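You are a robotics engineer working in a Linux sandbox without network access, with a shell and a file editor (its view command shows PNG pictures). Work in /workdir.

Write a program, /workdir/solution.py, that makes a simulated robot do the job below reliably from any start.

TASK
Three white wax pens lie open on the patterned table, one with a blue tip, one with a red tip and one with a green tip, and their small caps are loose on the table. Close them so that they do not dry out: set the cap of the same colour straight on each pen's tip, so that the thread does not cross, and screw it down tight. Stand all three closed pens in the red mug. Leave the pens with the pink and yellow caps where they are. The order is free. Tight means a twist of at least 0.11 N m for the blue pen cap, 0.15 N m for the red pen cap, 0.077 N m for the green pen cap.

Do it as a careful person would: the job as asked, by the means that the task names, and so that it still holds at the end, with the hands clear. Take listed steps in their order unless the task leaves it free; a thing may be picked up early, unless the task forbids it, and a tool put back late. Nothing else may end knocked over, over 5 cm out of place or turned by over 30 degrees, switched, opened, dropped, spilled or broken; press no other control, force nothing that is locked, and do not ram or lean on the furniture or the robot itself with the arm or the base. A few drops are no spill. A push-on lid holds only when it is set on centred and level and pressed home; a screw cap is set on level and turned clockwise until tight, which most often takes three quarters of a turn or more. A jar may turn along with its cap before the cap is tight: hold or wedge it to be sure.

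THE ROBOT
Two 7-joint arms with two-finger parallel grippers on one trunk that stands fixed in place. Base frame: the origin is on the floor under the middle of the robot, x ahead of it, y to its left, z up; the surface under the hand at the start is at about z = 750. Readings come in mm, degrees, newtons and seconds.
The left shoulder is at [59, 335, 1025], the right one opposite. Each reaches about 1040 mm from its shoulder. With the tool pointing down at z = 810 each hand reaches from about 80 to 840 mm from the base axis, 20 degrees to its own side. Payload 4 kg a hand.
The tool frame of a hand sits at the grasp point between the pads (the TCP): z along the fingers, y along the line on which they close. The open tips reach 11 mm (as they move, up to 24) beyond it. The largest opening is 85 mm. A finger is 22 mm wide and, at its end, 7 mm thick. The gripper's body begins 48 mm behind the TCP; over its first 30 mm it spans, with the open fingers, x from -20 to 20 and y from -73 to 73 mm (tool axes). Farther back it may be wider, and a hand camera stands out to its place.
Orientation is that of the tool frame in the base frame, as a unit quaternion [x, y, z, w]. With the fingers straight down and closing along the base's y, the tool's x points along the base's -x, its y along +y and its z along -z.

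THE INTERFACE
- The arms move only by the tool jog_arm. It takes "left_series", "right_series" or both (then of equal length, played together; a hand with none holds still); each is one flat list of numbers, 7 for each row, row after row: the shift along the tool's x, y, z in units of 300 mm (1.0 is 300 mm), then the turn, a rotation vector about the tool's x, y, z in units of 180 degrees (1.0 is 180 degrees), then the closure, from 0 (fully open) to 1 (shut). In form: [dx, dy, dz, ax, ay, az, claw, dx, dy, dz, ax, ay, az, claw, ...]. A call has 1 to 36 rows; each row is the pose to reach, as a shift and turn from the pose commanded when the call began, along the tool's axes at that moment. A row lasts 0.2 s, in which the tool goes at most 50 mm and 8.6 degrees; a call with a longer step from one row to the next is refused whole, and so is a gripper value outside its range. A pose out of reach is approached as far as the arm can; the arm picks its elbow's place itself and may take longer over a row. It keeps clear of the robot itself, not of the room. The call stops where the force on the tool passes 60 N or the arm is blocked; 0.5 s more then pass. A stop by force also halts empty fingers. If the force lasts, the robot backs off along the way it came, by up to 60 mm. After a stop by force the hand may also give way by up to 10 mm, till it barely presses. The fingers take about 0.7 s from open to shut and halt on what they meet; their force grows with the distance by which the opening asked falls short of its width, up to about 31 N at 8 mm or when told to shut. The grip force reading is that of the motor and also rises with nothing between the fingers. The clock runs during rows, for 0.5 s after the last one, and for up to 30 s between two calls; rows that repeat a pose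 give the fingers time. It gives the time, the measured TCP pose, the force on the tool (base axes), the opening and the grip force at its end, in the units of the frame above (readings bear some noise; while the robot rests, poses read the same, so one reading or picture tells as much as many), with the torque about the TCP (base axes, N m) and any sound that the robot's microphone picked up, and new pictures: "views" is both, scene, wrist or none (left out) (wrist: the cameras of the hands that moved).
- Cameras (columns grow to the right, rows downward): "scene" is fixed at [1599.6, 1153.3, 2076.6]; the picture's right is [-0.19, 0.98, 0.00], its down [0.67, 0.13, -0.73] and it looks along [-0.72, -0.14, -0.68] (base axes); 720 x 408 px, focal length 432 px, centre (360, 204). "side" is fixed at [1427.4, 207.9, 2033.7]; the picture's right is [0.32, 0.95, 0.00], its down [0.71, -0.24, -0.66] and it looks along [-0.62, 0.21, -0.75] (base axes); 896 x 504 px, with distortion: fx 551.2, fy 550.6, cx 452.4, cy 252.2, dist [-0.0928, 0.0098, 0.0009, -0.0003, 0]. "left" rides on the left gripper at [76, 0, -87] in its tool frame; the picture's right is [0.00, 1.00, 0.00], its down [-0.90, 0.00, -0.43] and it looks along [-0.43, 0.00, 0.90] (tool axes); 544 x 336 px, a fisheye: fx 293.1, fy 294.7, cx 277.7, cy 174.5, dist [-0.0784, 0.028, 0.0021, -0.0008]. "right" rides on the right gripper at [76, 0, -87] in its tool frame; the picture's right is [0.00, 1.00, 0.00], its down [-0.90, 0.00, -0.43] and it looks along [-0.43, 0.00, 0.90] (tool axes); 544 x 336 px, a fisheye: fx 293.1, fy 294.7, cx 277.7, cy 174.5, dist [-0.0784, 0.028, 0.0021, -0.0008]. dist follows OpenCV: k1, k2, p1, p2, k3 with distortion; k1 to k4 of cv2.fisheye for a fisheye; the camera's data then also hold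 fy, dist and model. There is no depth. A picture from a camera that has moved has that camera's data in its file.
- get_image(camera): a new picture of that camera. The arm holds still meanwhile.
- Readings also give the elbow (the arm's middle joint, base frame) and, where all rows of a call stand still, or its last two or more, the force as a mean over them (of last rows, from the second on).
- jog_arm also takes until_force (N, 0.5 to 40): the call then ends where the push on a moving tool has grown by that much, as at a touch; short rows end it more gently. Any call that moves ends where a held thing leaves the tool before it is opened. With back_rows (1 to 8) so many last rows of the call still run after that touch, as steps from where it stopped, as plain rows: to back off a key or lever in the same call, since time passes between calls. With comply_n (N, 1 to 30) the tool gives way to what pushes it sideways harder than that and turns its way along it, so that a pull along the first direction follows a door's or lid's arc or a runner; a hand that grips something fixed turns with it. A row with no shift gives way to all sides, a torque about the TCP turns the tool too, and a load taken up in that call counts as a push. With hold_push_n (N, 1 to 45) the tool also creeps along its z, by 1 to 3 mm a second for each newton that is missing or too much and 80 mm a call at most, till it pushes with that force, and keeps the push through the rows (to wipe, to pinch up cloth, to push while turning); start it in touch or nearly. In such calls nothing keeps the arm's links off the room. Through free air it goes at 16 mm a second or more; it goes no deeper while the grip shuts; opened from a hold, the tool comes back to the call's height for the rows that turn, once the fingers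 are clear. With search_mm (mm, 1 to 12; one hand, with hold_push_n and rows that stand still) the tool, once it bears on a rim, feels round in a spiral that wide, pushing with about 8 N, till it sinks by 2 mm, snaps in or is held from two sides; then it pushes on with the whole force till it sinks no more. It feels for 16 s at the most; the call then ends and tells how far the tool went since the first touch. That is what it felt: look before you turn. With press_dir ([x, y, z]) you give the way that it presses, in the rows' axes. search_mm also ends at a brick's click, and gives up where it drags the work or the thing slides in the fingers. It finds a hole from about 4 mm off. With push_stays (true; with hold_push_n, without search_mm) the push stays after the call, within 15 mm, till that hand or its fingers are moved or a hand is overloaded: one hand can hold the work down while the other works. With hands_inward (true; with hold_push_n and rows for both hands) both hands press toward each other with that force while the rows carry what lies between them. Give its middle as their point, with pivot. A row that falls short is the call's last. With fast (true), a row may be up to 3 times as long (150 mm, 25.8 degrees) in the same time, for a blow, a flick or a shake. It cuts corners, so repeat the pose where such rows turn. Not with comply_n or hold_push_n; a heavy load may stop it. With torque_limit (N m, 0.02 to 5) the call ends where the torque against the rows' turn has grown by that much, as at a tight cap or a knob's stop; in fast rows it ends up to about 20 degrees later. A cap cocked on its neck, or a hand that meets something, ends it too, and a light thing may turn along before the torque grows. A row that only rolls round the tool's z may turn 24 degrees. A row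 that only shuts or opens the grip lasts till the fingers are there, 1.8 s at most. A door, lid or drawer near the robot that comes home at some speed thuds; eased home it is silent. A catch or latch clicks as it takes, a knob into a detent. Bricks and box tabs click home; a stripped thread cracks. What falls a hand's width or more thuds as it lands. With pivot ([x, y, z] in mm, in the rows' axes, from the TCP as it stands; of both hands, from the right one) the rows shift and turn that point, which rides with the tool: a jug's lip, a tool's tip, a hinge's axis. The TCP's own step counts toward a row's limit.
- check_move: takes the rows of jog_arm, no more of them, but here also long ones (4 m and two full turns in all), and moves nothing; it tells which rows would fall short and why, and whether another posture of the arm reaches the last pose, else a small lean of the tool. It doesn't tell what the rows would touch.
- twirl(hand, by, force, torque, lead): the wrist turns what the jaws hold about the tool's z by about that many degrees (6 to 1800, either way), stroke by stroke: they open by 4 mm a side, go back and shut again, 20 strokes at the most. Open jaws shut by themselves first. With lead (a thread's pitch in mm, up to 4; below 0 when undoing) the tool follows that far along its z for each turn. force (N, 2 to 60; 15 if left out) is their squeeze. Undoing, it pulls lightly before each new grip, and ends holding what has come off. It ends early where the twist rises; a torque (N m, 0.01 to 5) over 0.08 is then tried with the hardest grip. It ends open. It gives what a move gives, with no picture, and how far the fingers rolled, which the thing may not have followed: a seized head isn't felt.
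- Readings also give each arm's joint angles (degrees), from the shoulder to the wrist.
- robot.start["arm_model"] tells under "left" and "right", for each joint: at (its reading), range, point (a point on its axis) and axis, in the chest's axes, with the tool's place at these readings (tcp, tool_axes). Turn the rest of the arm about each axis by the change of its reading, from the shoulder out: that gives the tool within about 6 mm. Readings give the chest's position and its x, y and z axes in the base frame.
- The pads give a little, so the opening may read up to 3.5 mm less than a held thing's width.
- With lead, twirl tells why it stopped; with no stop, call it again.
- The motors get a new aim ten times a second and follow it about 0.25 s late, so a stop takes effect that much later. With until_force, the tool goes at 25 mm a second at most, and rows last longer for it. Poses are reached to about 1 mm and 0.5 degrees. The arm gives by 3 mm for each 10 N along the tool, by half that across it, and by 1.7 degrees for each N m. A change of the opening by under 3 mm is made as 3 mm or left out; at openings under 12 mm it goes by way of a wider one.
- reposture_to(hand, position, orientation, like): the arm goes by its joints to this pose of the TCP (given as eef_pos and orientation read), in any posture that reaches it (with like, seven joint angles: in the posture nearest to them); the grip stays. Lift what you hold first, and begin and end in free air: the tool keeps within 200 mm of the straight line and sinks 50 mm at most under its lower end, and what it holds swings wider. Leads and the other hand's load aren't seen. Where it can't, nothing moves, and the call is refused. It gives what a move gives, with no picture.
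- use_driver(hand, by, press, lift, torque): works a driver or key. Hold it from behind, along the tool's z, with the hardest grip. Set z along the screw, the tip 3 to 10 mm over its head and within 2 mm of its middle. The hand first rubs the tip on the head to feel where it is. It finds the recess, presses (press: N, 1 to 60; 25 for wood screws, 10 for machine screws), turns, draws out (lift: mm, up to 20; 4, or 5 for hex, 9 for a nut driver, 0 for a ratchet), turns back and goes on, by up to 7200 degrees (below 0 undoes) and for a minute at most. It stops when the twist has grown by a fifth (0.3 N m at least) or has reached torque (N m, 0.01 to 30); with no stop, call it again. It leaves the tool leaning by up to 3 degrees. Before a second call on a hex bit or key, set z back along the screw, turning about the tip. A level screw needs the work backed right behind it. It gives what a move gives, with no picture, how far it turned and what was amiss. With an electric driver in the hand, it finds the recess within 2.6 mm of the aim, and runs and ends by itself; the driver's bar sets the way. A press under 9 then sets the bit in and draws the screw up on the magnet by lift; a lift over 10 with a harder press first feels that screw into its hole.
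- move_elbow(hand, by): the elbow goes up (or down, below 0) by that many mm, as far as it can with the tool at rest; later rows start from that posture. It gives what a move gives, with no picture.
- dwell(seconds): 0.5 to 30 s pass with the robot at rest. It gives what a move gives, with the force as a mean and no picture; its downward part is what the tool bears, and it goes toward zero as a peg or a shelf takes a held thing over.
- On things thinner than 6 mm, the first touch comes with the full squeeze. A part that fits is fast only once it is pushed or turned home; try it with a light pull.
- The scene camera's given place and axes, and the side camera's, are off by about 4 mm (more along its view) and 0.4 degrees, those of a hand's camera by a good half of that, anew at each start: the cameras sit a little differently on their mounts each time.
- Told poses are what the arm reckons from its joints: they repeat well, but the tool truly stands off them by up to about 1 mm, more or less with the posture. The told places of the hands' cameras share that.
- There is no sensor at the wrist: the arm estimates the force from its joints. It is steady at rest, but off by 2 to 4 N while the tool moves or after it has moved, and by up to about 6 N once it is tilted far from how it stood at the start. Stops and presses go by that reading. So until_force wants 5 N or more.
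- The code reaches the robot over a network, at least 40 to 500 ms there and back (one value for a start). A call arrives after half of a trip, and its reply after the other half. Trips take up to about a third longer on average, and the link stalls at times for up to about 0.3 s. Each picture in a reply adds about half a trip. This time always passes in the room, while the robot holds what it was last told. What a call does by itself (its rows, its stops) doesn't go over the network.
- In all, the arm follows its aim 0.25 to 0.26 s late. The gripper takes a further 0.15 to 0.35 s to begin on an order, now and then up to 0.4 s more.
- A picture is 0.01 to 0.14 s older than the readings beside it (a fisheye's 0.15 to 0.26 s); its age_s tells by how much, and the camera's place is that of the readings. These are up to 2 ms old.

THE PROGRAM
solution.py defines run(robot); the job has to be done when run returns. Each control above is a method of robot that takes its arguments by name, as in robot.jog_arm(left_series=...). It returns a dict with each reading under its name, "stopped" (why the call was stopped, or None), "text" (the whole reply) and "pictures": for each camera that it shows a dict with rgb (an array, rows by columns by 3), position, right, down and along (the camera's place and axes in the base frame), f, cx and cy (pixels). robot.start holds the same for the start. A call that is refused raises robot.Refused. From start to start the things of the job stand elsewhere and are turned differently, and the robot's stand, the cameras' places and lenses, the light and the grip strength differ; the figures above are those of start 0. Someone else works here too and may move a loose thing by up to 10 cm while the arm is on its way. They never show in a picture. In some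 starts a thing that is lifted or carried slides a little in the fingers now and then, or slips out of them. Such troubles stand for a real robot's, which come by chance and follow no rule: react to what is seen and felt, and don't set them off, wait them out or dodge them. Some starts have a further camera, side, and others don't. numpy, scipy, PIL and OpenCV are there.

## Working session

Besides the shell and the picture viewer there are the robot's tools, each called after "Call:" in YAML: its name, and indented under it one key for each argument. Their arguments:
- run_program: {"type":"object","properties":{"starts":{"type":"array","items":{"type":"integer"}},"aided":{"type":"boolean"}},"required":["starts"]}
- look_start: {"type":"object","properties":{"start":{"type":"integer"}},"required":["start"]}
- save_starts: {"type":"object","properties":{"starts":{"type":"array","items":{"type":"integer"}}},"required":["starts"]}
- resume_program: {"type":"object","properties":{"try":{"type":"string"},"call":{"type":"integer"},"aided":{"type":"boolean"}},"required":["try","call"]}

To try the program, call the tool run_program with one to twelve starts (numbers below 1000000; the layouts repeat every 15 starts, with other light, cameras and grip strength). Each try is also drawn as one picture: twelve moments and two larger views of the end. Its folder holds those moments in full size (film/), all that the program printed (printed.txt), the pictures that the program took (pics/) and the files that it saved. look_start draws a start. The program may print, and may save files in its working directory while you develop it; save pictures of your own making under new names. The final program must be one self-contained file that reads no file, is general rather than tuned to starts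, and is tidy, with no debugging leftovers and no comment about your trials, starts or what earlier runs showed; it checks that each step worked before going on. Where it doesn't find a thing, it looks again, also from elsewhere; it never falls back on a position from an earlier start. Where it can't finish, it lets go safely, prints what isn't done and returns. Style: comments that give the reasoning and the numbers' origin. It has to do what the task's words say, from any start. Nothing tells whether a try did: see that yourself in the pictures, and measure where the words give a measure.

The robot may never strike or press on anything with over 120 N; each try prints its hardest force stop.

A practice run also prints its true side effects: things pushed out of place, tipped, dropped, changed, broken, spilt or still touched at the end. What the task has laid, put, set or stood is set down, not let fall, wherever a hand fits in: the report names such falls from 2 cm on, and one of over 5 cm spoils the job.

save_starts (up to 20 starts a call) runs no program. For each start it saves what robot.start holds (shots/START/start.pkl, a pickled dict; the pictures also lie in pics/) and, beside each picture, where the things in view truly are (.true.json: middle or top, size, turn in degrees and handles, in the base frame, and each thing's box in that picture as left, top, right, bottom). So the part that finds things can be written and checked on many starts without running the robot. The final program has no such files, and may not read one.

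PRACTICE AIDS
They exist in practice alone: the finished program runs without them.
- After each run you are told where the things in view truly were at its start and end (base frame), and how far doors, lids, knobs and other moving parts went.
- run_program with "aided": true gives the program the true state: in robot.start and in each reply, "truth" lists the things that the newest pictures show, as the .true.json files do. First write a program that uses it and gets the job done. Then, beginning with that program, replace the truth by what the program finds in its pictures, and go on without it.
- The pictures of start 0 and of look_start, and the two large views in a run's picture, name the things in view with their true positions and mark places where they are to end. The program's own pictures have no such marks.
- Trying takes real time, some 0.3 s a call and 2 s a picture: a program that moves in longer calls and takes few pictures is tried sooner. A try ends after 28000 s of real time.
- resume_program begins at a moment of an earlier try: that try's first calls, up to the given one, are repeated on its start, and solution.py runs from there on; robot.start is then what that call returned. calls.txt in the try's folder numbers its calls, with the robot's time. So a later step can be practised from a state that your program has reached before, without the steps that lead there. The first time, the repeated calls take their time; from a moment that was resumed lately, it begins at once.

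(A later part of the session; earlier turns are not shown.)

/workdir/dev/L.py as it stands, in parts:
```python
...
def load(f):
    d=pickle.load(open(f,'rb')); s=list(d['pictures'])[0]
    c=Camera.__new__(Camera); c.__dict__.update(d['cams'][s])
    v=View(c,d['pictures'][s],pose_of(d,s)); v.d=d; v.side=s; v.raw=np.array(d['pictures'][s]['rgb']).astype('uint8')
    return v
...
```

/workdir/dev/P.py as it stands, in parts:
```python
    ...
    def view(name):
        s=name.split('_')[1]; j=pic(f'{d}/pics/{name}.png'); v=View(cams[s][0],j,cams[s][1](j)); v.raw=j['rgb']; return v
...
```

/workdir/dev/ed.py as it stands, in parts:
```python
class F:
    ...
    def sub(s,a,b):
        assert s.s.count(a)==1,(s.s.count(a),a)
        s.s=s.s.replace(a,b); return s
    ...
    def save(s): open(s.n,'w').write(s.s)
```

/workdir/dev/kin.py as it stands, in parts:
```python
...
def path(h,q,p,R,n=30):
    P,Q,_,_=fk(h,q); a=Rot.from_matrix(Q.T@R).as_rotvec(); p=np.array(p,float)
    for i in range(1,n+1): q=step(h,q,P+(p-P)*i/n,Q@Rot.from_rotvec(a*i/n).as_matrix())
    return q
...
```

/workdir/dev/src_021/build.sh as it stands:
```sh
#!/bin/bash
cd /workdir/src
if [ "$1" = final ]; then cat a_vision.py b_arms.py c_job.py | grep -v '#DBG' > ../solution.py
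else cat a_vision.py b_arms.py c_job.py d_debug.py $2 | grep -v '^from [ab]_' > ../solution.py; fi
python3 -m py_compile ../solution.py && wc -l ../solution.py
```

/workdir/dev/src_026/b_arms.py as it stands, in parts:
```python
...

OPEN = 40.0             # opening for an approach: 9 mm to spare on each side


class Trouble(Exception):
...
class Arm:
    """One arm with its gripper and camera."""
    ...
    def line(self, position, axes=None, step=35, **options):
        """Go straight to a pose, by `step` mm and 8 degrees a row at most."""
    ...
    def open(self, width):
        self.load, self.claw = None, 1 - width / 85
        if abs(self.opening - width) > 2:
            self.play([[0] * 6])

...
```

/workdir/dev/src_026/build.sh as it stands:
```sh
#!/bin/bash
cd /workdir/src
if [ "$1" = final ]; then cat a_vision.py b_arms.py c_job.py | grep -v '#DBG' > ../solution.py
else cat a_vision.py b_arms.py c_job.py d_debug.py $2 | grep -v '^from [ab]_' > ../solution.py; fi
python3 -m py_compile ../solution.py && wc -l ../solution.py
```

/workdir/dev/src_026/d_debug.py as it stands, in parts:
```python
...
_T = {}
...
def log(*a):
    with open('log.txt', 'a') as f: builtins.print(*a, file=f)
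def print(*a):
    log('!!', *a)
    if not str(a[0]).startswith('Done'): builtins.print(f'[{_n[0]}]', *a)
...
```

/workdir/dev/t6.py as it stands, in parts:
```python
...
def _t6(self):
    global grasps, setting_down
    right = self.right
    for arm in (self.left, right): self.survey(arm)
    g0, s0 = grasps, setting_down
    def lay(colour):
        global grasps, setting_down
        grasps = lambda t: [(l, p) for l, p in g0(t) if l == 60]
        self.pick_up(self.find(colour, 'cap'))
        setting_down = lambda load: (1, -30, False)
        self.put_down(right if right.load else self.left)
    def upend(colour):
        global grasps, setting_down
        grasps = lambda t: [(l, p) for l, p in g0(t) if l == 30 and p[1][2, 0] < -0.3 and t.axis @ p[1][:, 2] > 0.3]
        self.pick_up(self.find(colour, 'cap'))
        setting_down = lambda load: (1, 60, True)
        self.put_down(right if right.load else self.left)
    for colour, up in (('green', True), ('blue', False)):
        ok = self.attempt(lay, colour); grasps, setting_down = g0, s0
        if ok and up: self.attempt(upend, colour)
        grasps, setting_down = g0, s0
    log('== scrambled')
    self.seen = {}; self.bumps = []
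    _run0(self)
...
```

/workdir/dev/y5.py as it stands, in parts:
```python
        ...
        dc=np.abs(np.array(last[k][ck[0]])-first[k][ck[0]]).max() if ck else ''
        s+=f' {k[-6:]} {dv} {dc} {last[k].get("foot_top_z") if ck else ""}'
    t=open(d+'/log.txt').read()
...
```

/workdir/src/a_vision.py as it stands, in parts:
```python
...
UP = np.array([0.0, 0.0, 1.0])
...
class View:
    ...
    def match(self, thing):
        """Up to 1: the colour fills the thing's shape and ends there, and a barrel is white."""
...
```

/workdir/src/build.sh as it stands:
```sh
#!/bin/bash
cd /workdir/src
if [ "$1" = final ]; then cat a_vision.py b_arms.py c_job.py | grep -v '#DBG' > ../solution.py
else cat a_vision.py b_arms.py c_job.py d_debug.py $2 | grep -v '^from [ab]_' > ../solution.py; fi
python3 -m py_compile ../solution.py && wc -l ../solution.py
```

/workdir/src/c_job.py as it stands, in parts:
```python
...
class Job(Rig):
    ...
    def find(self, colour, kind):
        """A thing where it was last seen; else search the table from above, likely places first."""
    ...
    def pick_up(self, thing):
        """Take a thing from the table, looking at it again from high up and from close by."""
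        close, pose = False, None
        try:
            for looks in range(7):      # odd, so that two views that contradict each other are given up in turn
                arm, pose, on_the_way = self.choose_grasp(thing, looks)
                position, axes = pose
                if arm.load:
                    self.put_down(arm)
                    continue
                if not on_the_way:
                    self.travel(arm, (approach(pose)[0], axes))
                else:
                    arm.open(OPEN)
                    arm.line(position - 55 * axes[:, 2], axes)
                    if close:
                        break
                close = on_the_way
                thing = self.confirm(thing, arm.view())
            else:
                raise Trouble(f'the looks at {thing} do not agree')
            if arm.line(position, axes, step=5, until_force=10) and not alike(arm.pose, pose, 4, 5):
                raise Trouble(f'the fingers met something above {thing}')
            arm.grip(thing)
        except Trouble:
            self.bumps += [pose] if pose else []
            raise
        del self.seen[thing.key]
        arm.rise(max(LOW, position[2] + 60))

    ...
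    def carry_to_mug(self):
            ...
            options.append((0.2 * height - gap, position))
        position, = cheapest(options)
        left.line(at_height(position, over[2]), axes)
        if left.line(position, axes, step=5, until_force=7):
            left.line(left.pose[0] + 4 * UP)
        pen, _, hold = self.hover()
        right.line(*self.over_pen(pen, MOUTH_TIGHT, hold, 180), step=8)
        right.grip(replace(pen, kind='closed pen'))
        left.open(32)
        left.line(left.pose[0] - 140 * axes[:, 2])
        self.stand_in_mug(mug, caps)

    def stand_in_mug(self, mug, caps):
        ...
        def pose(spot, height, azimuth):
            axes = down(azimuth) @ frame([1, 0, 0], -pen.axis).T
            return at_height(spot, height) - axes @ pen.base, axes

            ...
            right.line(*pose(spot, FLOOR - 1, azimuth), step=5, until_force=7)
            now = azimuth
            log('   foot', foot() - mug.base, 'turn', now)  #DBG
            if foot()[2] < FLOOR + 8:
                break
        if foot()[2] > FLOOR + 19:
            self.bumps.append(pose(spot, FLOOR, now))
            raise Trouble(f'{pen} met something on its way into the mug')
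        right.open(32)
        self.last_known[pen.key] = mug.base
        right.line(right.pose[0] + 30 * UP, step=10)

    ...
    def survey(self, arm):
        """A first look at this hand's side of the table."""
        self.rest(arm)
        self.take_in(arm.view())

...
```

```bash
cd /workdir/dev && sed -i 's/last\[k\].get("foot_top_z")/last[k].get("top_z")/' y5.py && python3 y5.py '02*' | awk '{print}' | sed 's/candle \[[^]]*\]//; s/\[-4.*//' | sort -t'[' -k2 | cut -c1-130; cat > t9.py <<'E'

# ---- practice: only pick up the blue pen, with pictures
def _t9(self):
    for arm in (self.left, self.right): self.survey(arm)
    g = Arm.grip
    def grip(arm, thing):
        def show(tag):
            arm.view(); t = _T['stained paper towel']; print(tag, arm.pose[0][2], t['centre'], t['top_z'], _T['blue wax pen']['centre'])
        show('before'); g(arm, thing); show('shut')
        for h in (4, 8, 20, 50):
            arm.line(arm.pose[0] + h * UP); show('up')
    Arm.grip = grip
    self.pick_up(self.find('blue', 'open pen'))
Job.run = _t9
E
../src/build.sh debug /workdir/dev/t9.py
```

```text
022_start108 l z 780.7 lean [ 7. 14.] clear 2.7 Fz 1.7      towel [0. 0. 0.] 0.0 750.0 
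024_start201 l z 781.2 lean [ 7. 14.] clear 3.2 Fz 0.1      towel [0. 0. 0.] 0.0 750.0 
023_start117 l z 777.0 lean [ 8. -0.] clear 2.5 Fz 0.7   towel [0. 0. 0.] 0.0 750.0    
024_start207 l z 777.1 lean [ 8. -0.] clear 2.6 Fz 0.9   towel [0. 0. 0.] 0.0 750.0    
022_start106 l z 777.6 lean [ 8. -0.] clear 3.1 Fz 0.5      towel [0. 0. 0.] 0.0 750.0 
023_start119 l z 777.9 lean [ 8. -0.] clear 3.4 Fz 0.5   towel [0. 0. 0.] 0.0 750.0    
022_start116 l z 778.1 lean [ 8. -0.] clear 3.7 Fz 1.4      towel [0. 0. 0.] 0.0 750.0 
021_start8 l z 780.2 lean [ 8. 14.] clear 2.2 Fz 2.6      towel [0. 0. 0.] 0.0 750.0 
022_start112 l z 780.7 lean [ 8. 14.] clear 2.6 Fz -0.5      towel [0. 0. 0.] 0.0 750.0 
024_start203 l z 780.7 lean [ 8. 14.] clear 2.6 Fz 1.1      towel [0. 0. 0.] 0.0 750.0 
021_start6 l z 780.7 lean [ 8. 14.] clear 2.7 Fz -0.3      towel [0. 0. 0.] 0.0 750.0 
022_start113 l z 780.8 lean [ 8. 14.] clear 2.7 Fz 1.1      towel [0. 0. 0.] 0.0 750.0 
024_start202 l z 780.8 lean [ 8. 14.] clear 2.8 Fz -0.2      towel [0. 0. 0.] 0.0 750.0 
024_start118 l z 781.1 lean [ 8. 14.] clear 3.0 Fz 1.6      towel [0. 0. 0.] 0.0 750.0 
020_start3 l z 781.1 lean [ 8. 14.] clear 3.1 Fz -0.4   towel [0. 0. 0.] 0.0 750.0    
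027_start999998 l z 781.1 lean [ 8. 14.] clear 3.1 Fz 0.9      towel [0. 0. 0.] 0.0 750.0 
027_start306 l z 781.4 lean [ 8. 14.] clear 3.5 Fz 0.4   towel [0. 0. 0.] 0.0 750.0    
022_start111 l z 781.7 lean [ 8. 14.] clear 3.6 Fz 0.8      towel [0. 0. 0.] 0.0 750.0 
021_start7 l z 781.7 lean [ 8. 14.] clear 3.7 Fz 0.7      towel [0. 0. 0.] 0.0 750.0 
020_start7 l z 781.8 lean [ 8. 14.] clear 3.8 Fz 0.9   towel [0. 0. 0.] 0.0 750.0    
021_start13 r z 777.7 lean [16. -0.] clear 2.9 Fz 2.2      towel [0. 0. 0.] 1.0 753.0 
024_start208 r z 778.2 lean [16. -0.] clear 3.3 Fz 0.      towel [0. 0. 0.] 0.0 750.0 
023_start118 r z 778.0 lean [24.  0.] clear 3.2 Fz -2.2      towel [0. 0. 0.] 0.0 750.0 
{'name': 'stained paper towel', 'centre': [778.0, 37.0, 750.0], 'corners': [[896.0, 25.0, 750.0], [738.0, 148.0, 750.0], [661.0, 4
024_start206 l z 777.2 lean [8. 0.] clear 2.8 Fz 1.2      towel [0. 0. 0.] 0.0 750.0 
024_start211 l z 777.8 lean [8. 0.] clear 3.4 Fz -0.2      towel [0. 0. 0.] 0.0 750.0 
020_start11 l z 777.8 lean [8. 0.] clear 3.4 Fz 0.9   towel [0. 0. 0.] 0.0 750.0    
024_start209 l z 778.0 lean [8. 0.] clear 3.6 Fz 1.      towel [0. 0. 0.] 0.0 750.0 
027_start27104 l z 779.4 lean [8. 0.] clear 5.0 Fz 0.7      towel [0. 0. 0.] 0.0 750.0 
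027_start777781 l z 779.5 lean [8. 0.] clear 5.1 Fz 1.6      towel [ 0. -2.  2.] 7.0 763.0 [-39.2  -0.   12.8
022_start109 l z 779.1 lean [8. 7.] clear 2.6 Fz -0.1      towel [0. 0. 0.] 0.0 750.0 
022_start115 l z 779.3 lean [8. 7.] clear 2.9 Fz -0.5   towel [0. 0. 0.] 0.0 750.0    
022_start110 l z 779.3 lean [8. 7.] clear 2.9 Fz 0.8      towel [0. 0. 0.] 0.0 750.0 
020_start5 l z 779.3 lean [8. 7.] clear 2.9 Fz 1.   towel [ 2. -3.  2.] 6.0 764.0    
024_start210 l z 779.3 lean [8. 7.] clear 2.9 Fz 2.6   towel [0. 0. 0.] 0.0 750.0    
022_start114 l z 779.4 lean [8. 7.] clear 3.0 Fz 1.5      towel [0. 0. 0.] 0.0 750.0 
022_start107 l z 779.4 lean [8. 7.] clear 3.1 Fz 1.2      towel [0. 0. 0.] 0.0 750.0 
023_start122 l z 779.8 lean [8. 7.] clear 3.4 Fz 0.7   towel [0. 0. 0.] 0.0 750.0    
024_start204 l z 779.8 lean [8. 7.] clear 3.5 Fz 0.4      towel [0. 0. 0.] 0.0 750.0 
022_start105 l z 779.9 lean [8. 7.] clear 3.5 Fz 3.1   towel [0. 0. 0.] 0.0 750.0    
024_start205 l z 780.1 lean [8. 7.] clear 3.8 Fz 0.1      towel [0. 0. 0.] 0.0 750.0 
027_start90212 l z 781.2 lean [8. 7.] clear 4.8 Fz -0.9      towel [0. 0. 0.] 0.0 750.0 
027_start5 l z 781.5 lean [8. 7.] clear 5.1 Fz 1.      towel [0. 0. 0.] 0.0 750.0 
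1439 ../solution.py
```

Call:
run_program:
  starts: [777781]
  aided: true

```text
start 777781: the program ran to its end; ended at 51 s after 24 calls; force stops 0; side effects: pen blue is still touched; picture: runs/028_start777781/film.png
truly, at the start (base frame, mm): blue wax pen middle [749.0, 114.0, 761.0], turned 110.0 degrees; mug top [386.0, -154.0, 757.0], turned 125.0 degrees; drying block middle [-174.0, 2096.0, 823.0], turned -70.0 degrees; red wax pen middle [435.0, 280.0, 761.0], turned -90.0 degrees; green wax pen middle [435.0, 80.0, 761.0], turned -90.0 degrees; mug middle [376.0, -139.0, 797.0], turned 125.0 degrees; sponge middle [620.0, -270.0, 766.0]; blue pen cap middle [615.0, -40.0, 764.0], turned -90.0 degrees; green pen cap middle [410.0, -20.0, 764.0], turned -90.0 degrees; dial middle [620.0, -400.0, 798.0], turned to 0.0 degrees (shut 0.0, open 355.0); red pen cap middle [410.0, 180.0, 764.0], turned -90.0 degrees; kitchen timer middle [620.0, -400.0, 767.0], turned -90.0 degrees; plain candle middle [729.0, 209.0, 761.0], turned 101.0 degrees; pink wax pen middle [660.0, 551.0, 761.0], turned 84.0 degrees; pink pen cap middle [704.0, 546.0, 761.0], turned 84.0 degrees; cotton bud middle [771.0, 480.0, 752.0], turned 82.0 degrees
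truly, at the end (base frame, mm): blue wax pen middle [750.0, 114.0, 843.0], turned 111.0 degrees; mug top [386.0, -154.0, 757.0], turned 125.0 degrees; drying block middle [-174.0, 2096.0, 823.0], turned -70.0 degrees; red wax pen middle [435.0, 280.0, 761.0], turned -90.0 degrees; green wax pen middle [435.0, 80.0, 761.0], turned -90.0 degrees; stained paper towel middle [728.0, 137.0, 750.0], its own corners [[845.0, 125.0, 750.0], [688.0, 248.0, 750.0], [611.0, 149.0, 750.0], [769.0, 26.0, 750.0]], 100% lying open; plain candle middle [729.0, 209.0, 761.0], turned 101.0 degrees; crumpled tissue middle [823.0, 60.0, 757.0]; napkin scrap middle [825.0, 152.0, 750.0], its own corners [[811.0, 156.0, 750.0], [832.0, 139.0, 750.0], [839.0, 149.0, 750.0], [818.0, 165.0, 750.0]], 100% lying open; napkin scrap middle [842.0, 91.0, 750.0], its own corners [[828.0, 96.0, 750.0], [848.0, 78.0, 750.0], [856.0, 87.0, 750.0], [836.0, 105.0, 750.0]], 100% lying open; napkin scrap middle [850.0, 109.0, 750.0], its own corners [[839.0, 108.0, 750.0], [850.0, 98.0, 750.0], [860.0, 109.0, 750.0], [849.0, 119.0, 750.0]], 100% lying open; napkin scrap middle [855.0, 133.0, 750.0], its own corners [[839.0, 133.0, 750.0], [857.0, 117.0, 750.0], [871.0, 133.0, 750.0], [854.0, 149.0, 750.0]], 100% lying open; smoked tumbler middle [880.0, 17.0, 791.0], turned -82.0 degrees; blue pen cap middle [615.0, -40.0, 764.0], turned -90.0 degrees; green rinse pot middle [932.0, 127.0, 775.0], turned -90.0 degrees; cotton bud middle [882.0, 246.0, 759.0], turned 37.0 degrees
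truly, parts that move: dial turns from 0 (shut) to 355 (open) degrees: 0 at the start, 0 to 0 on the way, 0 at the end
[14] before 779.5 [728.0, 137.0, 750.0] 750.0 [749.0, 114.0, 761.0]
[16] shut 779.8 [728.0, 137.0, 750.0] 750.0 [749.0, 113.0, 761.0]
[18] up 783.3 [728.0, 137.0, 750.0] 750.0 [750.0, 113.0, 765.0]
[20] up 791.2 [728.0, 137.0, 750.0] 750.0 [749.0, 114.0, 773.0]
[22] up 811.6 [728.0, 137.0, 750.0] 750.0 [749.0, 114.0, 793.0]
[24] up 861.4 [728.0, 137.0, 750.0] 750.0 [750.0, 114.0, 843.0]
```

```bash
cd /workdir && cat > solution.py <<'E'
import numpy as np
from scipy.spatial.transform import Rotation
def run(robot):
    A=Rotation.from_quat(robot.start['left_orientation']).as_matrix()
    def show(tag):
        r=robot.get_image(camera='left'); tr=r['truth']; tr=tr['things'] if isinstance(tr,dict) else tr
        print(tag,[(t['name'],t.get('centre'),t.get('top_z')) for t in tr if t['name'] in('stained paper towel','blue wax pen','plain candle')])
    show('now')
    for h in (28,28,28):
        d=np.array([0,0,h])@A/300
        robot.jog_arm(left_series=[*map(float,d),0,0,0,1]*3); show('up')
E
```

```text
(no output)
```

Call:
resume_program:
  try: "027_start777781"
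  call: 14
  aided: true

```text
start 777781: the program ran to its end; ended at 51 s after 7 calls; force stops 0; side effects: pen blue is still touched; picture: runs/029_start777781/film.png
truly, at the start (base frame, mm): blue wax pen middle [749.0, 114.0, 761.0], turned 110.0 degrees; mug top [386.0, -154.0, 757.0], turned 125.0 degrees; drying block middle [-174.0, 2096.0, 823.0], turned -70.0 degrees; red wax pen middle [435.0, 280.0, 761.0], turned -90.0 degrees; green wax pen middle [435.0, 80.0, 761.0], turned -90.0 degrees; mug middle [376.0, -139.0, 797.0], turned 125.0 degrees; sponge middle [620.0, -270.0, 766.0]; blue pen cap middle [615.0, -40.0, 764.0], turned -90.0 degrees; green pen cap middle [410.0, -20.0, 764.0], turned -90.0 degrees; dial middle [620.0, -400.0, 798.0], turned to 0.0 degrees (shut 0.0, open 355.0); red pen cap middle [410.0, 180.0, 764.0], turned -90.0 degrees; kitchen timer middle [620.0, -400.0, 767.0], turned -90.0 degrees; plain candle middle [729.0, 209.0, 761.0], turned 101.0 degrees; pink wax pen middle [660.0, 551.0, 761.0], turned 84.0 degrees; pink pen cap middle [704.0, 546.0, 761.0], turned 84.0 degrees; cotton bud middle [771.0, 480.0, 752.0], turned 82.0 degrees
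truly, at the end (base frame, mm): blue wax pen middle [750.0, 114.0, 845.0], turned 111.0 degrees; mug top [386.0, -154.0, 757.0], turned 125.0 degrees; drying block middle [-174.0, 2096.0, 823.0], turned -70.0 degrees; red wax pen middle [435.0, 280.0, 761.0], turned -90.0 degrees; green wax pen middle [435.0, 80.0, 761.0], turned -90.0 degrees; stained paper towel middle [728.0, 135.0, 752.0], its own corners [[845.0, 122.0, 756.0], [687.0, 244.0, 750.0], [612.0, 144.0, 751.0], [762.0, 28.0, 750.0]], 100% lying open; plain candle middle [730.0, 203.0, 761.0], turned 102.0 degrees; crumpled tissue middle [823.0, 60.0, 757.0]; napkin scrap middle [825.0, 152.0, 750.0], its own corners [[811.0, 156.0, 750.0], [832.0, 139.0, 750.0], [839.0, 149.0, 750.0], [818.0, 165.0, 750.0]], 100% lying open; napkin scrap middle [842.0, 91.0, 750.0], its own corners [[828.0, 96.0, 750.0], [848.0, 78.0, 750.0], [856.0, 87.0, 750.0], [836.0, 105.0, 750.0]], 100% lying open; napkin scrap middle [850.0, 109.0, 750.0], its own corners [[839.0, 108.0, 750.0], [850.0, 98.0, 750.0], [860.0, 109.0, 750.0], [849.0, 119.0, 750.0]], 100% lying open; napkin scrap middle [855.0, 133.0, 750.0], its own corners [[839.0, 133.0, 750.0], [857.0, 117.0, 750.0], [871.0, 133.0, 750.0], [854.0, 149.0, 750.0]], 100% lying open; smoked tumbler middle [880.0, 17.0, 791.0], turned -82.0 degrees; blue pen cap middle [615.0, -40.0, 764.0], turned -90.0 degrees; green rinse pot middle [932.0, 127.0, 775.0], turned -90.0 degrees; cotton bud middle [882.0, 246.0, 759.0], turned 37.0 degrees
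truly, parts that move: dial turns from 0 (shut) to 355 (open) degrees: 0 at the start, 0 to 0 on the way, 0 at the end
now [('blue wax pen', [749.0, 114.0, 761.0], None), ('stained paper towel', [728.0, 135.0, 752.0], 761.0), ('plain candle', [730.0, 203.0, 761.0], None)]
up [('blue wax pen', [749.0, 114.0, 789.0], None), ('stained paper towel', [728.0, 135.0, 752.0], 763.0), ('plain candle', [730.0, 203.0, 761.0], None)]
up [('blue wax pen', [750.0, 114.0, 817.0], None), ('stained paper towel', [728.0, 135.0, 752.0], 763.0), ('plain candle', [730.0, 203.0, 761.0], None)]
up [('blue wax pen', [750.0, 114.0, 845.0], None), ('stained paper towel', [728.0, 135.0, 752.0], 763.0), ('plain candle', [730.0, 203.0, 761.0], None)]
```

```bash
cd /workdir/dev && cat > y7.py <<'E'
from P import *
import re
out={}
for d in sorted(glob.glob('/workdir/runs/02[0-7]*')):
    if not os.path.exists(d+'/log.txt'): continue
    t=open(d+'/log.txt').read()
    for blk in t.split('== ')[1:]:
        m=re.match(r'pick_up the (\w+) (open pen|cap|closed pen)',blk)
        if not m: continue
        ps=re.findall(r'\[(\d+)\] picture',blk); js=re.findall(r'jog_arm \w \[([^\]]*)\]',blk)
        if len(ps)<2 or len(js)<4 or '!!' in blk: continue
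        v=load(f'{d}/p{int(ps[-1]):03d}.pkl'); T=v.d['T'][m[1]+(' pen cap' if m[2]=='cap' else ' wax pen')]
        out.setdefault(m[2],[]).append(round(float((T['centre']-np.array(js[-3].split(),float))@v.pose[1][:,1]),1))
for k,a in out.items(): print(k,len(a),sorted(a,key=abs)[-10:])
E
python3 y7.py
```

```text
cap 147 [1.1, 1.2, 1.2, -1.3, -1.4, 1.4, 1.4, 1.5, -8.7, -37.9]
open pen 122 [-1.2, -1.3, -1.3, 1.4, -1.4, 1.4, -1.6, -1.6, -1.8, -2.0]
closed pen 8 [-0.0, -0.0, 0.2, -0.2, 0.6, 0.7, 0.9, 1.6]
```

```bash
cd /workdir && cat > solution.py <<'E'
import numpy as np
from scipy.spatial.transform import Rotation
def run(robot):
    A=Rotation.from_quat(robot.start['left_orientation']).as_matrix()
    def show(tag):
        r=robot.get_image(camera='left'); tr=r['truth']; tr=tr['things'] if isinstance(tr,dict) else tr
        print(tag,[(t.get('centre'),t.get('top_z')) for t in tr if t['name'] in('stained paper towel','blue wax pen','plain candle')])
    c=1-30/85
    r=robot.jog_arm(left_series=[0,0,0,0,0,0,c]*3)
    for z in (778.9,777.9,776.9):
        d=(np.array([736.4,107.9,z])-r['left_eef_pos'])@A/300
        r=robot.jog_arm(left_series=sum(([*map(float,d*min(1,k/12)),0,0,0,c] for k in range(1,15)),[])); show(('down',r['left_eef_pos'],r['left_opening']))
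        r=robot.jog_arm(left_series=[0,0,0,0,0,0,1]*3); show('shut')
        r=robot.jog_arm(left_series=[0,0,0,0,0,0,c]*3)
E
```

```text
(no output)
```

Call:
resume_program:
  try: "027_start777781"
  call: 12
  aided: true

```text
start 777781: the program ran to its end; ended at 65 s after 16 calls; force stops 0; side effects: towel is still touched; picture: runs/030_start777781/film.png
truly, at the start (base frame, mm): blue wax pen middle [749.0, 114.0, 761.0], turned 110.0 degrees; mug top [386.0, -154.0, 757.0], turned 125.0 degrees; drying block middle [-174.0, 2096.0, 823.0], turned -70.0 degrees; red wax pen middle [435.0, 280.0, 761.0], turned -90.0 degrees; green wax pen middle [435.0, 80.0, 761.0], turned -90.0 degrees; mug middle [376.0, -139.0, 797.0], turned 125.0 degrees; sponge middle [620.0, -270.0, 766.0]; blue pen cap middle [615.0, -40.0, 764.0], turned -90.0 degrees; green pen cap middle [410.0, -20.0, 764.0], turned -90.0 degrees; dial middle [620.0, -400.0, 798.0], turned to 0.0 degrees (shut 0.0, open 355.0); red pen cap middle [410.0, 180.0, 764.0], turned -90.0 degrees; kitchen timer middle [620.0, -400.0, 767.0], turned -90.0 degrees; plain candle middle [729.0, 209.0, 761.0], turned 101.0 degrees; pink wax pen middle [660.0, 551.0, 761.0], turned 84.0 degrees; pink pen cap middle [704.0, 546.0, 761.0], turned 84.0 degrees; cotton bud middle [771.0, 480.0, 752.0], turned 82.0 degrees
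truly, at the end (base frame, mm): blue wax pen middle [748.0, 113.0, 761.0], turned 110.0 degrees; mug top [386.0, -154.0, 757.0], turned 125.0 degrees; drying block middle [-174.0, 2096.0, 823.0], turned -70.0 degrees; red wax pen middle [435.0, 280.0, 761.0], turned -90.0 degrees; green wax pen middle [435.0, 80.0, 761.0], turned -90.0 degrees; stained paper towel middle [729.0, 133.0, 753.0], its own corners [[844.0, 124.0, 754.0], [687.0, 240.0, 750.0], [613.0, 140.0, 756.0], [765.0, 28.0, 757.0]], 98% lying open; plain candle middle [730.0, 201.0, 761.0], turned 104.0 degrees; crumpled tissue middle [823.0, 60.0, 757.0]; napkin scrap middle [825.0, 152.0, 750.0], its own corners [[811.0, 156.0, 750.0], [832.0, 139.0, 750.0], [839.0, 149.0, 750.0], [818.0, 165.0, 750.0]], 100% lying open; napkin scrap middle [842.0, 91.0, 750.0], its own corners [[828.0, 96.0, 750.0], [848.0, 78.0, 750.0], [856.0, 87.0, 750.0], [836.0, 105.0, 750.0]], 100% lying open; napkin scrap middle [850.0, 109.0, 750.0], its own corners [[839.0, 108.0, 750.0], [850.0, 98.0, 750.0], [860.0, 109.0, 750.0], [849.0, 119.0, 750.0]], 100% lying open; napkin scrap middle [855.0, 133.0, 750.0], its own corners [[839.0, 133.0, 750.0], [857.0, 117.0, 750.0], [871.0, 133.0, 750.0], [854.0, 149.0, 750.0]], 100% lying open; smoked tumbler middle [880.0, 17.0, 791.0], turned -82.0 degrees; blue pen cap middle [615.0, -40.0, 764.0], turned -90.0 degrees; green rinse pot middle [932.0, 127.0, 775.0], turned -90.0 degrees; cotton bud middle [882.0, 246.0, 759.0], turned 37.0 degrees
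truly, parts that move: dial turns from 0 (shut) to 355 (open) degrees: 0 at the start, 0 to 0 on the way, 0 at the end
('down', [736.1, 107.9, 779.0], 30.0) [([749.0, 114.0, 761.0], None), ([728.0, 137.0, 750.0], 750.0), ([729.0, 209.0, 761.0], None)]
shut [([749.0, 114.0, 761.0], None), ([728.0, 136.0, 752.0], 765.0), ([729.0, 206.0, 761.0], None)]
('down', [736.3, 108.0, 778.8], 30.0) [([749.0, 113.0, 761.0], None), ([728.0, 136.0, 752.0], 760.0), ([729.0, 206.0, 761.0], None)]
shut [([749.0, 113.0, 762.0], None), ([728.0, 134.0, 752.0], 766.0), ([730.0, 202.0, 761.0], None)]
('down', [736.4, 107.6, 778.6], 30.0) [([748.0, 113.0, 761.0], None), ([728.0, 134.0, 753.0], 767.0), ([730.0, 202.0, 761.0], None)]
shut [([749.0, 113.0, 762.0], None), ([729.0, 133.0, 753.0], 765.0), ([730.0, 200.0, 761.0], None)]
```

```bash
cd /workdir/dev && python3 - <<'E'
from ed import F
F('b_arms.py').sub('''OPEN = 40.0             # opening for an approach: 9 mm to spare on each side
''','''OPEN = 40.0             # opening for an approach: 9 mm to spare on each side
AJAR = 31.0             # and half of that, still twice the error of a close look
''').save()
f=F('c_job.py').sub('left.open(32)','left.open(AJAR)').sub('right.open(32)','right.open(AJAR)')
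f.sub('''                    arm.open(OPEN)
                    arm.line(position - 55 * axes[:, 2], axes)
''','''                    # The shorter the fingers' stroke, the less they drag what a pen lies on.
                    arm.open(AJAR if close and thing.kind != 'cap' else OPEN)
                    arm.line(position - 55 * axes[:, 2], axes)
''').save()
E
sed "s/(('green', True), ('blue', False))/(('blue', True), ('red', True), ('green', False))/" t6.py > t6b.py; ../src/build.sh debug /workdir/dev/t6b.py
```

```text
1455 ../solution.py
```

Call:
run_program:
  starts: [999998,401,405,409]
  aided: true

```text
start 999998: the program ran to its end; ended at 1050 s after 429 calls; force stops 0; side effects: none; picture: runs/031_start999998/film.png
truly, at the start (base frame, mm): blue wax pen middle [799.0, 13.0, 761.0], turned 110.0 degrees; mug top [533.0, -347.0, 757.0], turned 71.0 degrees; drying block middle [12.0, 2020.0, 823.0], turned -110.0 degrees; red wax pen middle [485.0, 180.0, 761.0], turned -90.0 degrees; green wax pen middle [485.0, -20.0, 761.0], turned -90.0 degrees; mug middle [539.0, -330.0, 797.0], turned 71.0 degrees; green pen cap middle [460.0, -120.0, 764.0], turned -90.0 degrees; red pen cap middle [460.0, 80.0, 764.0], turned -90.0 degrees; blue pen cap middle [665.0, -140.0, 764.0], turned -90.0 degrees; sponge middle [670.0, -370.0, 766.0]; plain candle middle [779.0, 108.0, 761.0], turned 101.0 degrees; dial middle [670.0, -500.0, 798.0], turned to 0.0 degrees (shut 0.0, open 355.0); kitchen timer middle [670.0, -500.0, 767.0], turned -90.0 degrees; stained paper towel middle [778.0, 37.0, 750.0], its own corners [[896.0, 25.0, 750.0], [738.0, 148.0, 750.0], [661.0, 49.0, 750.0], [819.0, -74.0, 750.0]], 100% lying open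; pink wax pen middle [710.0, 450.0, 761.0], turned 84.0 degrees; pink pen cap middle [755.0, 446.0, 761.0], turned 84.0 degrees
truly, at the end (base frame, mm): blue wax pen middle [514.0, -352.0, 812.0], turned 15.0 degrees; mug top [533.0, -347.0, 757.0], turned 71.0 degrees; drying block middle [12.0, 2020.0, 823.0], turned -110.0 degrees; red wax pen middle [536.0, -327.0, 812.0], turned -85.0 degrees; green wax pen middle [549.0, -360.0, 812.0], turned 5.0 degrees; blue pen cap middle [514.0, -352.0, 857.0], turned 13.0 degrees; red pen cap middle [536.0, -327.0, 857.0], turned -21.0 degrees; green pen cap middle [549.0, -360.0, 858.0], turned -29.0 degrees; mug middle [539.0, -330.0, 797.0], turned 71.0 degrees; sponge middle [670.0, -370.0, 766.0]; dial middle [670.0, -500.0, 798.0], turned to 0.0 degrees (shut 0.0, open 355.0); kitchen timer middle [670.0, -500.0, 767.0], turned -90.0 degrees; pink wax pen middle [710.0, 450.0, 761.0], turned 84.0 degrees
truly, parts that move: dial turns from 0 (shut) to 355 (open) degrees: 0 at the start, 0 to 0 on the way, 0 at the end
[32] Trouble: reposture_to was refused: it found no way there; nothing moved
[48] Trouble: the red cap is out of reach
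[70] Trouble: the blue cap slipped out of the left hand
[94] Trouble: the fingers met something above the blue cap
[103] Trouble: the fingers met something above the blue cap
[110] Trouble: the fingers met something above the blue cap
[119] Trouble: the fingers met something above the blue cap
[325] Trouble: the red cap slipped out of the right hand

start 401: the program ran to its end; ended at 915 s after 346 calls; force stops 0; side effects: none; picture: runs/031_start401/film.png
truly, at the start (base frame, mm): blue wax pen middle [699.0, 64.0, 761.0], turned 110.0 degrees; mug top [336.0, -289.0, 757.0], turned -35.0 degrees; drying block middle [-141.0, 2073.0, 823.0], turned -87.0 degrees; red wax pen middle [385.0, 230.0, 761.0], turned -90.0 degrees; green wax pen middle [385.0, 30.0, 761.0], turned -90.0 degrees; mug middle [351.0, -299.0, 797.0], turned -35.0 degrees; sponge middle [570.0, -320.0, 766.0]; blue pen cap middle [565.0, -90.0, 764.0], turned -90.0 degrees; dial middle [570.0, -450.0, 798.0], turned to 0.0 degrees (shut 0.0, open 355.0); green pen cap middle [360.0, -70.0, 764.0], turned -90.0 degrees; red pen cap middle [360.0, 130.0, 764.0], turned -90.0 degrees; kitchen timer middle [570.0, -450.0, 767.0], turned -90.0 degrees; plain candle middle [679.0, 159.0, 761.0], turned 101.0 degrees; stained paper towel middle [678.0, 87.0, 750.0], its own corners [[795.0, 75.0, 750.0], [638.0, 198.0, 750.0], [561.0, 99.0, 750.0], [719.0, -24.0, 750.0]], 100% lying open
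truly, at the end (base frame, mm): blue wax pen middle [315.0, -294.0, 812.0], turned -11.0 degrees; mug top [336.0, -289.0, 757.0], turned -35.0 degrees; drying block middle [-141.0, 2073.0, 823.0], turned -87.0 degrees; red wax pen middle [339.0, -269.0, 812.0], turned -90.0 degrees; green wax pen middle [351.0, -305.0, 812.0], turned -12.0 degrees; green pen cap middle [351.0, -305.0, 858.0], turned 39.0 degrees; red pen cap middle [339.0, -269.0, 858.0], turned -9.0 degrees; blue pen cap middle [315.0, -294.0, 857.0], turned -86.0 degrees; mug middle [351.0, -299.0, 797.0], turned -35.0 degrees; dial middle [570.0, -450.0, 798.0], turned to 0.0 degrees (shut 0.0, open 355.0); sponge middle [570.0, -320.0, 766.0]; kitchen timer middle [570.0, -450.0, 767.0], turned -90.0 degrees; pink wax pen middle [610.0, 501.0, 761.0], turned 84.0 degrees; pink pen cap middle [654.0, 496.0, 761.0], turned 84.0 degrees; plain candle middle [679.0, 159.0, 761.0], turned 101.0 degrees; yellow wax pen middle [645.0, 558.0, 761.0], turned 97.0 degrees
truly, parts that move: dial turns from 0 (shut) to 355 (open) degrees: 0 at the start, 0 to 0 on the way, 0 at the end
[39] Trouble: reposture_to was refused: it found no way there; nothing moved

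start 405: the program ran to its end; ended at 934 s after 385 calls; force stops 0; side effects: none; picture: runs/031_start405/film.png
truly, at the start (base frame, mm): blue wax pen middle [749.0, 64.0, 761.0], turned 110.0 degrees; mug top [388.0, -206.0, 757.0], turned -106.0 degrees; drying block middle [31.0, 2060.0, 823.0], turned 151.0 degrees; red wax pen middle [435.0, 230.0, 761.0], turned -90.0 degrees; green wax pen middle [435.0, 30.0, 761.0], turned -90.0 degrees; mug middle [383.0, -223.0, 797.0], turned -106.0 degrees; red pen cap middle [410.0, 130.0, 764.0], turned -90.0 degrees; green pen cap middle [410.0, -70.0, 764.0], turned -90.0 degrees; blue pen cap middle [615.0, -90.0, 764.0], turned -90.0 degrees; plain candle middle [729.0, 159.0, 761.0], turned 101.0 degrees; sponge middle [620.0, -320.0, 766.0]; pink wax pen middle [660.0, 501.0, 761.0], turned 84.0 degrees; stained paper towel middle [728.0, 87.0, 750.0], its own corners [[845.0, 75.0, 750.0], [688.0, 198.0, 750.0], [611.0, 99.0, 750.0], [769.0, -24.0, 750.0]], 100% lying open; pink pen cap middle [704.0, 496.0, 761.0], turned 84.0 degrees; cotton bud middle [771.0, 430.0, 752.0], turned 82.0 degrees; paper tissue middle [802.0, 356.0, 750.0], its own corners [[859.0, 402.0, 750.0], [739.0, 395.0, 750.0], [745.0, 310.0, 750.0], [864.0, 318.0, 750.0]], 100% lying open
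truly, at the end (base frame, mm): blue wax pen middle [402.0, -220.0, 812.0], turned -7.0 degrees; mug top [388.0, -206.0, 757.0], turned -106.0 degrees; drying block middle [31.0, 2060.0, 823.0], turned 151.0 degrees; red wax pen middle [395.0, -186.0, 812.0], turned 80.0 degrees; green wax pen middle [368.0, -205.0, 812.0], turned -11.0 degrees; blue pen cap middle [402.0, -220.0, 857.0], turned 95.0 degrees; green pen cap middle [368.0, -205.0, 857.0], turned -72.0 degrees; red pen cap middle [395.0, -186.0, 858.0], turned 139.0 degrees; mug middle [383.0, -223.0, 797.0], turned -106.0 degrees; dial middle [620.0, -450.0, 798.0], turned to 0.0 degrees (shut 0.0, open 355.0); sponge middle [620.0, -320.0, 766.0]; kitchen timer middle [620.0, -450.0, 767.0], turned -90.0 degrees; pink wax pen middle [660.0, 501.0, 761.0], turned 84.0 degrees; pink pen cap middle [704.0, 496.0, 761.0], turned 84.0 degrees; yellow wax pen middle [695.0, 558.0, 761.0], turned 97.0 degrees; plain candle middle [729.0, 159.0, 761.0], turned 101.0 degrees
truly, parts that move: dial turns from 0 (shut) to 355 (open) degrees: 0 at the start, 0 to 0 on the way, 0 at the end
[33] Trouble: reposture_to was refused: it found no way there; nothing moved
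[74] Trouble: the looks at the red cap do not agree

start 409: the program ran to its end; ended at 2391 s after 1304 calls; force stops 0; side effects: pen green/cap is still touched; picture: runs/031_start409/film.png
truly, at the start (base frame, mm): blue wax pen middle [749.0, 14.0, 761.0], turned 110.0 degrees; mug top [496.0, -186.0, 757.0], turned 12.0 degrees; drying block middle [63.0, 2007.0, 823.0], turned -13.0 degrees; red wax pen middle [435.0, 180.0, 761.0], turned -90.0 degrees; green wax pen middle [435.0, -20.0, 761.0], turned -90.0 degrees; mug middle [514.0, -182.0, 797.0], turned 12.0 degrees; pink wax pen middle [660.0, 451.0, 761.0], turned 84.0 degrees; green pen cap middle [410.0, -120.0, 764.0], turned -90.0 degrees; plain candle middle [729.0, 109.0, 761.0], turned 101.0 degrees; pink pen cap middle [704.0, 446.0, 761.0], turned 84.0 degrees; cotton bud middle [771.0, 380.0, 752.0], turned 82.0 degrees; red pen cap middle [410.0, 80.0, 764.0], turned -90.0 degrees; paper tissue middle [802.0, 306.0, 750.0], its own corners [[859.0, 352.0, 750.0], [739.0, 345.0, 750.0], [745.0, 260.0, 750.0], [864.0, 268.0, 750.0]], 100% lying open; yellow wax pen middle [695.0, 508.0, 761.0], turned 97.0 degrees; blue pen cap middle [615.0, -140.0, 764.0], turned -90.0 degrees; gold palette middle [831.0, 196.0, 756.0], turned -90.0 degrees
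truly, at the end (base frame, mm): blue wax pen middle [510.0, -199.0, 812.0], turned 19.0 degrees; mug top [496.0, -186.0, 757.0], turned 12.0 degrees; drying block middle [63.0, 2007.0, 823.0], turned -13.0 degrees; red wax pen middle [451.0, 183.0, 761.0], turned -30.0 degrees; green wax pen middle [482.0, 62.0, 761.0], turned -60.0 degrees; green pen cap middle [447.0, -158.0, 995.0], turned -61.0 degrees; blue pen cap middle [510.0, -199.0, 858.0], turned -66.0 degrees; mug middle [514.0, -182.0, 797.0], turned 12.0 degrees; red pen cap middle [511.0, 179.0, 764.0], turned -146.0 degrees; sponge middle [620.0, -370.0, 766.0]; pink wax pen middle [660.0, 451.0, 761.0], turned 84.0 degrees; pink pen cap middle [704.0, 446.0, 761.0], turned 84.0 degrees; short candle middle [650.0, 562.0, 761.0], turned 101.0 degrees; yellow wax pen middle [695.0, 508.0, 761.0], turned 97.0 degrees; stained paper towel middle [728.0, 37.0, 750.0], its own corners [[845.0, 25.0, 750.0], [688.0, 148.0, 750.0], [611.0, 49.0, 750.0], [769.0, -74.0, 750.0]], 100% lying open; dial middle [620.0, -500.0, 798.0], turned to 0.0 degrees (shut 0.0, open 355.0)
truly, parts that move: dial turns from 0 (shut) to 355 (open) degrees: 0 at the start, 0 to 0 on the way, 0 at the end
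[31] Trouble: reposture_to was refused: it found no way there; nothing moved
[48] Trouble: the red cap is out of reach
[70] Trouble: reposture_to was refused: it found no way there; nothing moved
[72] Trouble: reposture_to was refused: it found no way there; nothing moved
[436] Trouble: reposture_to was refused: it found no way there; nothing moved
[1250] Trouble: reposture_to was refused: it found no way there; nothing moved
[1253] Trouble: reposture_to was refused: it found no way there; nothing moved
[1256] Trouble: reposture_to was refused: it found no way there; nothing moved
[1260] Trouble: reposture_to was refused: it found no way there; nothing moved
[1263] Trouble: reposture_to was refused: it found no way there; nothing moved
[1265] Trouble: reposture_to was refused: it found no way there; nothing moved
[1267] Trouble: reposture_to was refused: it found no way there; nothing moved
[1269] Trouble: reposture_to was refused: it found no way there; nothing moved
[1271] Trouble: reposture_to was refused: it found no way there; nothing moved
[1274] Trouble: reposture_to was refused: it found no way there; nothing moved
[1277] Trouble: reposture_to was refused: it found no way there; nothing moved
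[1280] Trouble: reposture_to was refused: it found no way there; nothing moved
[1282] Trouble: reposture_to was refused: it found no way there; nothing moved
[1284] Trouble: reposture_to was refused: it found no way there; nothing moved
[1286] Trouble: reposture_to was refused: it found no way there; nothing moved
[1288] Trouble: reposture_to was refused: it found no way there; nothing moved
[1290] Trouble: reposture_to was refused: it found no way there; nothing moved
[1301] Trouble: reposture_to was refused: it found no way there; nothing moved
[1303] Trouble: reposture_to was refused: it found no way there; nothing moved
[1304] Not done: the green pen is not closed tight and not seen in the mug
[1304] Not done: the red pen is not closed tight and not seen in the mug
```

```bash
cd /workdir; grep -E '^==|^!!' runs/031_start409/log.txt | sed 's/ cpu.*//' | cut -c1-50 | awk '{printf "%s;", $0}' | sed 's/== //g' | cut -c1-2200; echo; grep -v 'see ' runs/031_start409/log.txt | sed -n '/\[26\]/,/\[32\]/p;/\[66\]/,/\[74\]/p;/\[432\]/,/\[439\]/p;/\[1246\]/,/\[1255\]/p' | cut -c1-150
```

```text
pick_up the blue cap;put_down left;pick_up the blue cap;put_down left;!! Trouble: reposture_to was refused: it found no ;pick_up the red cap;put_down right;pick_up the red cap;!! Trouble: the red cap is out of reach;pick_up the green cap;put_down right;scrambled;put_down left;!! Trouble: reposture_to was refused: it found no ;back_off;put_down left;!! Trouble: reposture_to was refused: it found no ;back_off;put_down left;pick_up the blue open pen;present_pen blue;pick_up the blue cap;put_down right;pick_up the blue cap;put_down right;pick_up the blue cap;put_down right;pick_up the blue cap;put_down right;pick_up the blue cap;put_down right;pick_up the blue cap;put_down right;pick_up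 the blue cap;put_down right;pick_up the blue cap;put_down right;pick_up the blue cap;put_down right;pick_up the blue cap;put_down right;pick_up the blue cap;put_down right;pick_up the blue cap;put_down right;pick_up the blue cap;put_down right;pick_up the blue cap;put_down right;pick_up the blue cap;put_down right;pick_up the blue cap;put_down right;pick_up the blue cap;put_down right;pick_up the blue cap;put_down right;pick_up the blue cap;put_down right;pick_up the blue cap;put_down right;pick_up the blue cap;put_down right;pick_up the blue cap;put_down right;pick_up the blue cap;put_down right;pick_up the blue cap;put_down right;pick_up the blue cap;put_down right;pick_up the blue cap;put_down right;pick_up the blue cap;put_down right;pick_up the blue cap;put_down right;put_down left;!! Trouble: reposture_to was refused: it found no ;back_off;put_down left;pick_up the green open pen;present_pen green;pick_up the green cap;put_down right;pick_up the green cap;put_down right;pick_up the green cap;put_down right;pick_up the green cap;put_down right;pick_up the green cap;put_down right;pick_up the green cap;put_down right;pick_up the green cap;put_down right;pick_up the green cap;put_down right;pick_up the green cap;put_down right;pick_up the green cap;put_down right;pick_up the green cap;put_down right;pick_up the green cap;put_down right;pick_up the green cap;put_down right;pick_up the green cap;put_down right;pick_up the green cap;put_down right;pick_up the green cap;put_down right

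  [26] 62.8 jog_arm l [495.9 131.6 824.6] op 40.0 85.3 F [ 0.1 -0.5 -0.7] [-11  37 -29 121 -43   8 -88]
  [27] 66.0 jog_arm l [507.9 108.  777.4] op 40.0 85.3 F [ 0.1 -0.3 -0.3] [-10  47 -33 119 -43  -2 -86]
  [28] 67.8 jog_arm l [507.9 108.  777.4] op 22.3 85.3 F [-0.2 -0.4 -0.2] [-10  47 -33 119 -43  -2 -86]
  [29] 69.4 jog_arm l [507.8 108.4 865.5] op 22.3 85.3 F [ 1.2 -0.2 -1.3] [ -2  31 -21 116 -40  17 -96]
== put_down left cpu 13 real 140
  [30] 71.1 jog_arm l [508.1 107.9 944.6] op 22.3 85.3 F [ 1.1  0.  -2.6] [   4   21  -12  111  -34   32 -107]
!! Trouble: reposture_to was refused: it found no way there; nothing moved
== pick_up the red cap cpu 14 real 145
  [32] 72.8 jog_arm l [508.7 193.7 944.7] op 22.3 85.3 F [ 0.5 -1.5  0.7] [ -9  20 -11 113 -37  38 -93]
  [66] picture left
  [67] 166.4 jog_arm r [449.9 -63.7 944.8] op 22.3 40.3 F [-0.6 -1.2 -0.1] [ 35  45 -23  70  32  95  28]
  [68] 173.7 reposture_to r [ 389.9 -330.  1009.7] op 22.3 40.3 F [-0.6 -0.9  0.3] [-49  12 -57 106  10  67 158]
  [69] picture right
== put_down left cpu 20 real 368
!! Trouble: reposture_to was refused: it found no way there; nothing moved
== back_off cpu 20 real 371
  [71] 177.3 dwell r [ 390.  -330.  1009.7] op 22.3 40.3 F [-0.8 -1.   0.3] [-49  12 -57 106  10  67 158]
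== put_down left cpu 20 real 374
!! Trouble: reposture_to was refused: it found no way there; nothing moved
== back_off cpu 20 real 375
  [73] 179.7 dwell r [ 390.  -329.9 1009.7] op 22.3 40.3 F [-0.6 -0.9  0.4] [-49  12 -57 106  10  67 158]
== put_down left cpu 20 real 378
  [74] 183.1 reposture_to l [505.1 -92.  944.8] op 22.3 40.3 F [-0.5 -0.2 -0.9] [  2  46 -64  93  56  41 158]
  [432] 841.0 jog_arm r [ 510.3 -100.2  777.2] op 22.0 21.5 F [-1.4 -0.5  3.5] [ 15  47 -19  93  21  43  16]
  [433] 842.6 jog_arm r [ 510.  -100.3  776.7] op 22.0 39.7 F [-1.9  0.9  1. ] [ 15  47 -19  94  21  43  16]
  [434] 844.0 jog_arm r [ 510.9 -100.8  831.4] op 22.0 39.7 F [-2.   0.1  0.3] [ 14  42 -21  91  18  50  18]
== put_down left cpu 94 real 1633
  [435] 845.6 jog_arm l [480.  290.  945.2] op 22.0 39.7 F [ 1.2 -0.7 -2.3] [-60  79 -56  88 -23  78 124]
!! Trouble: reposture_to was refused: it found no way there; nothing moved
== back_off cpu 94 real 1636
  [437] 847.8 dwell r [ 510.8 -100.9  831.1] op 22.0 39.7 F [-1.9 -0.2  0.6] [ 14  42 -21  91  18  50  18]
  [438] 849.4 jog_arm r [ 510.2 -100.7  856.4] op 22.0 39.7 F [-0.8 -0.2 -0.8] [ 13  40 -22  90  17  54  19]
  [439] 851.0 jog_arm r [ 510.  -100.3  945. ] op 22.0 39.7 F [-1.2 -0.3  0.6] [ 12  34 -24  83  14  67  22]
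  [1246] 2308.6 jog_arm r [471.8  56.9 777.2] op 21.5 40.0 F [-3.4  0.7  0.1] [ 43  44  -7 113 112  14  53]
  [1247] 2310.4 jog_arm r [471.7  57.  777.2] op 21.5 22.0 F [-3.2  0.6  0. ] [ 44  44  -6 113 111  14  53]
  [1248] 2312.8 jog_arm r [471.4  56.7 864.7] op 21.5 22.0 F [-2.7  0.9  0.3] [ 79  38  45 111 116 -19  40]
== put_down right cpu 216 real 4301
  [1249] 2314.4 jog_arm r [471.   57.2 945. ] op 21.5 22.0 F [-2.3  0.9 -0.5] [ 89  34  61 106 131 -32  25]
!! Trouble: reposture_to was refused: it found no way there; nothing moved
== back_off cpu 217 real 4305
  [1251] 2316.6 dwell r [471.   57.1 945. ] op 21.5 22.0 F [-2.3  0.9 -0.5] [ 89  34  61 106 131 -32  25]
  [1252] 2318.2 jog_arm r [460.6  50.9 966.7] op 21.5 22.0 F [-3.3  1.8 -0.1] [ 93  32  65 106 135 -34  22]
== put_down right cpu 217 real 4312
!! Trouble: reposture_to was refused: it found no way there; nothing moved
== back_off cpu 217 real 4313
  [1254] 2320.5 dwell r [460.5  50.9 966.7] op 21.5 22.0 F [-3.4  1.7 -0.4] [ 93  32  65 106 135 -34  22]
  [1255] 2322.1 jog_arm r [449.1  44.7 988.5] op 21.5 22.0 F [-2.9  1.9 -0.4] [ 97  30  70 107 139 -37  19]
```

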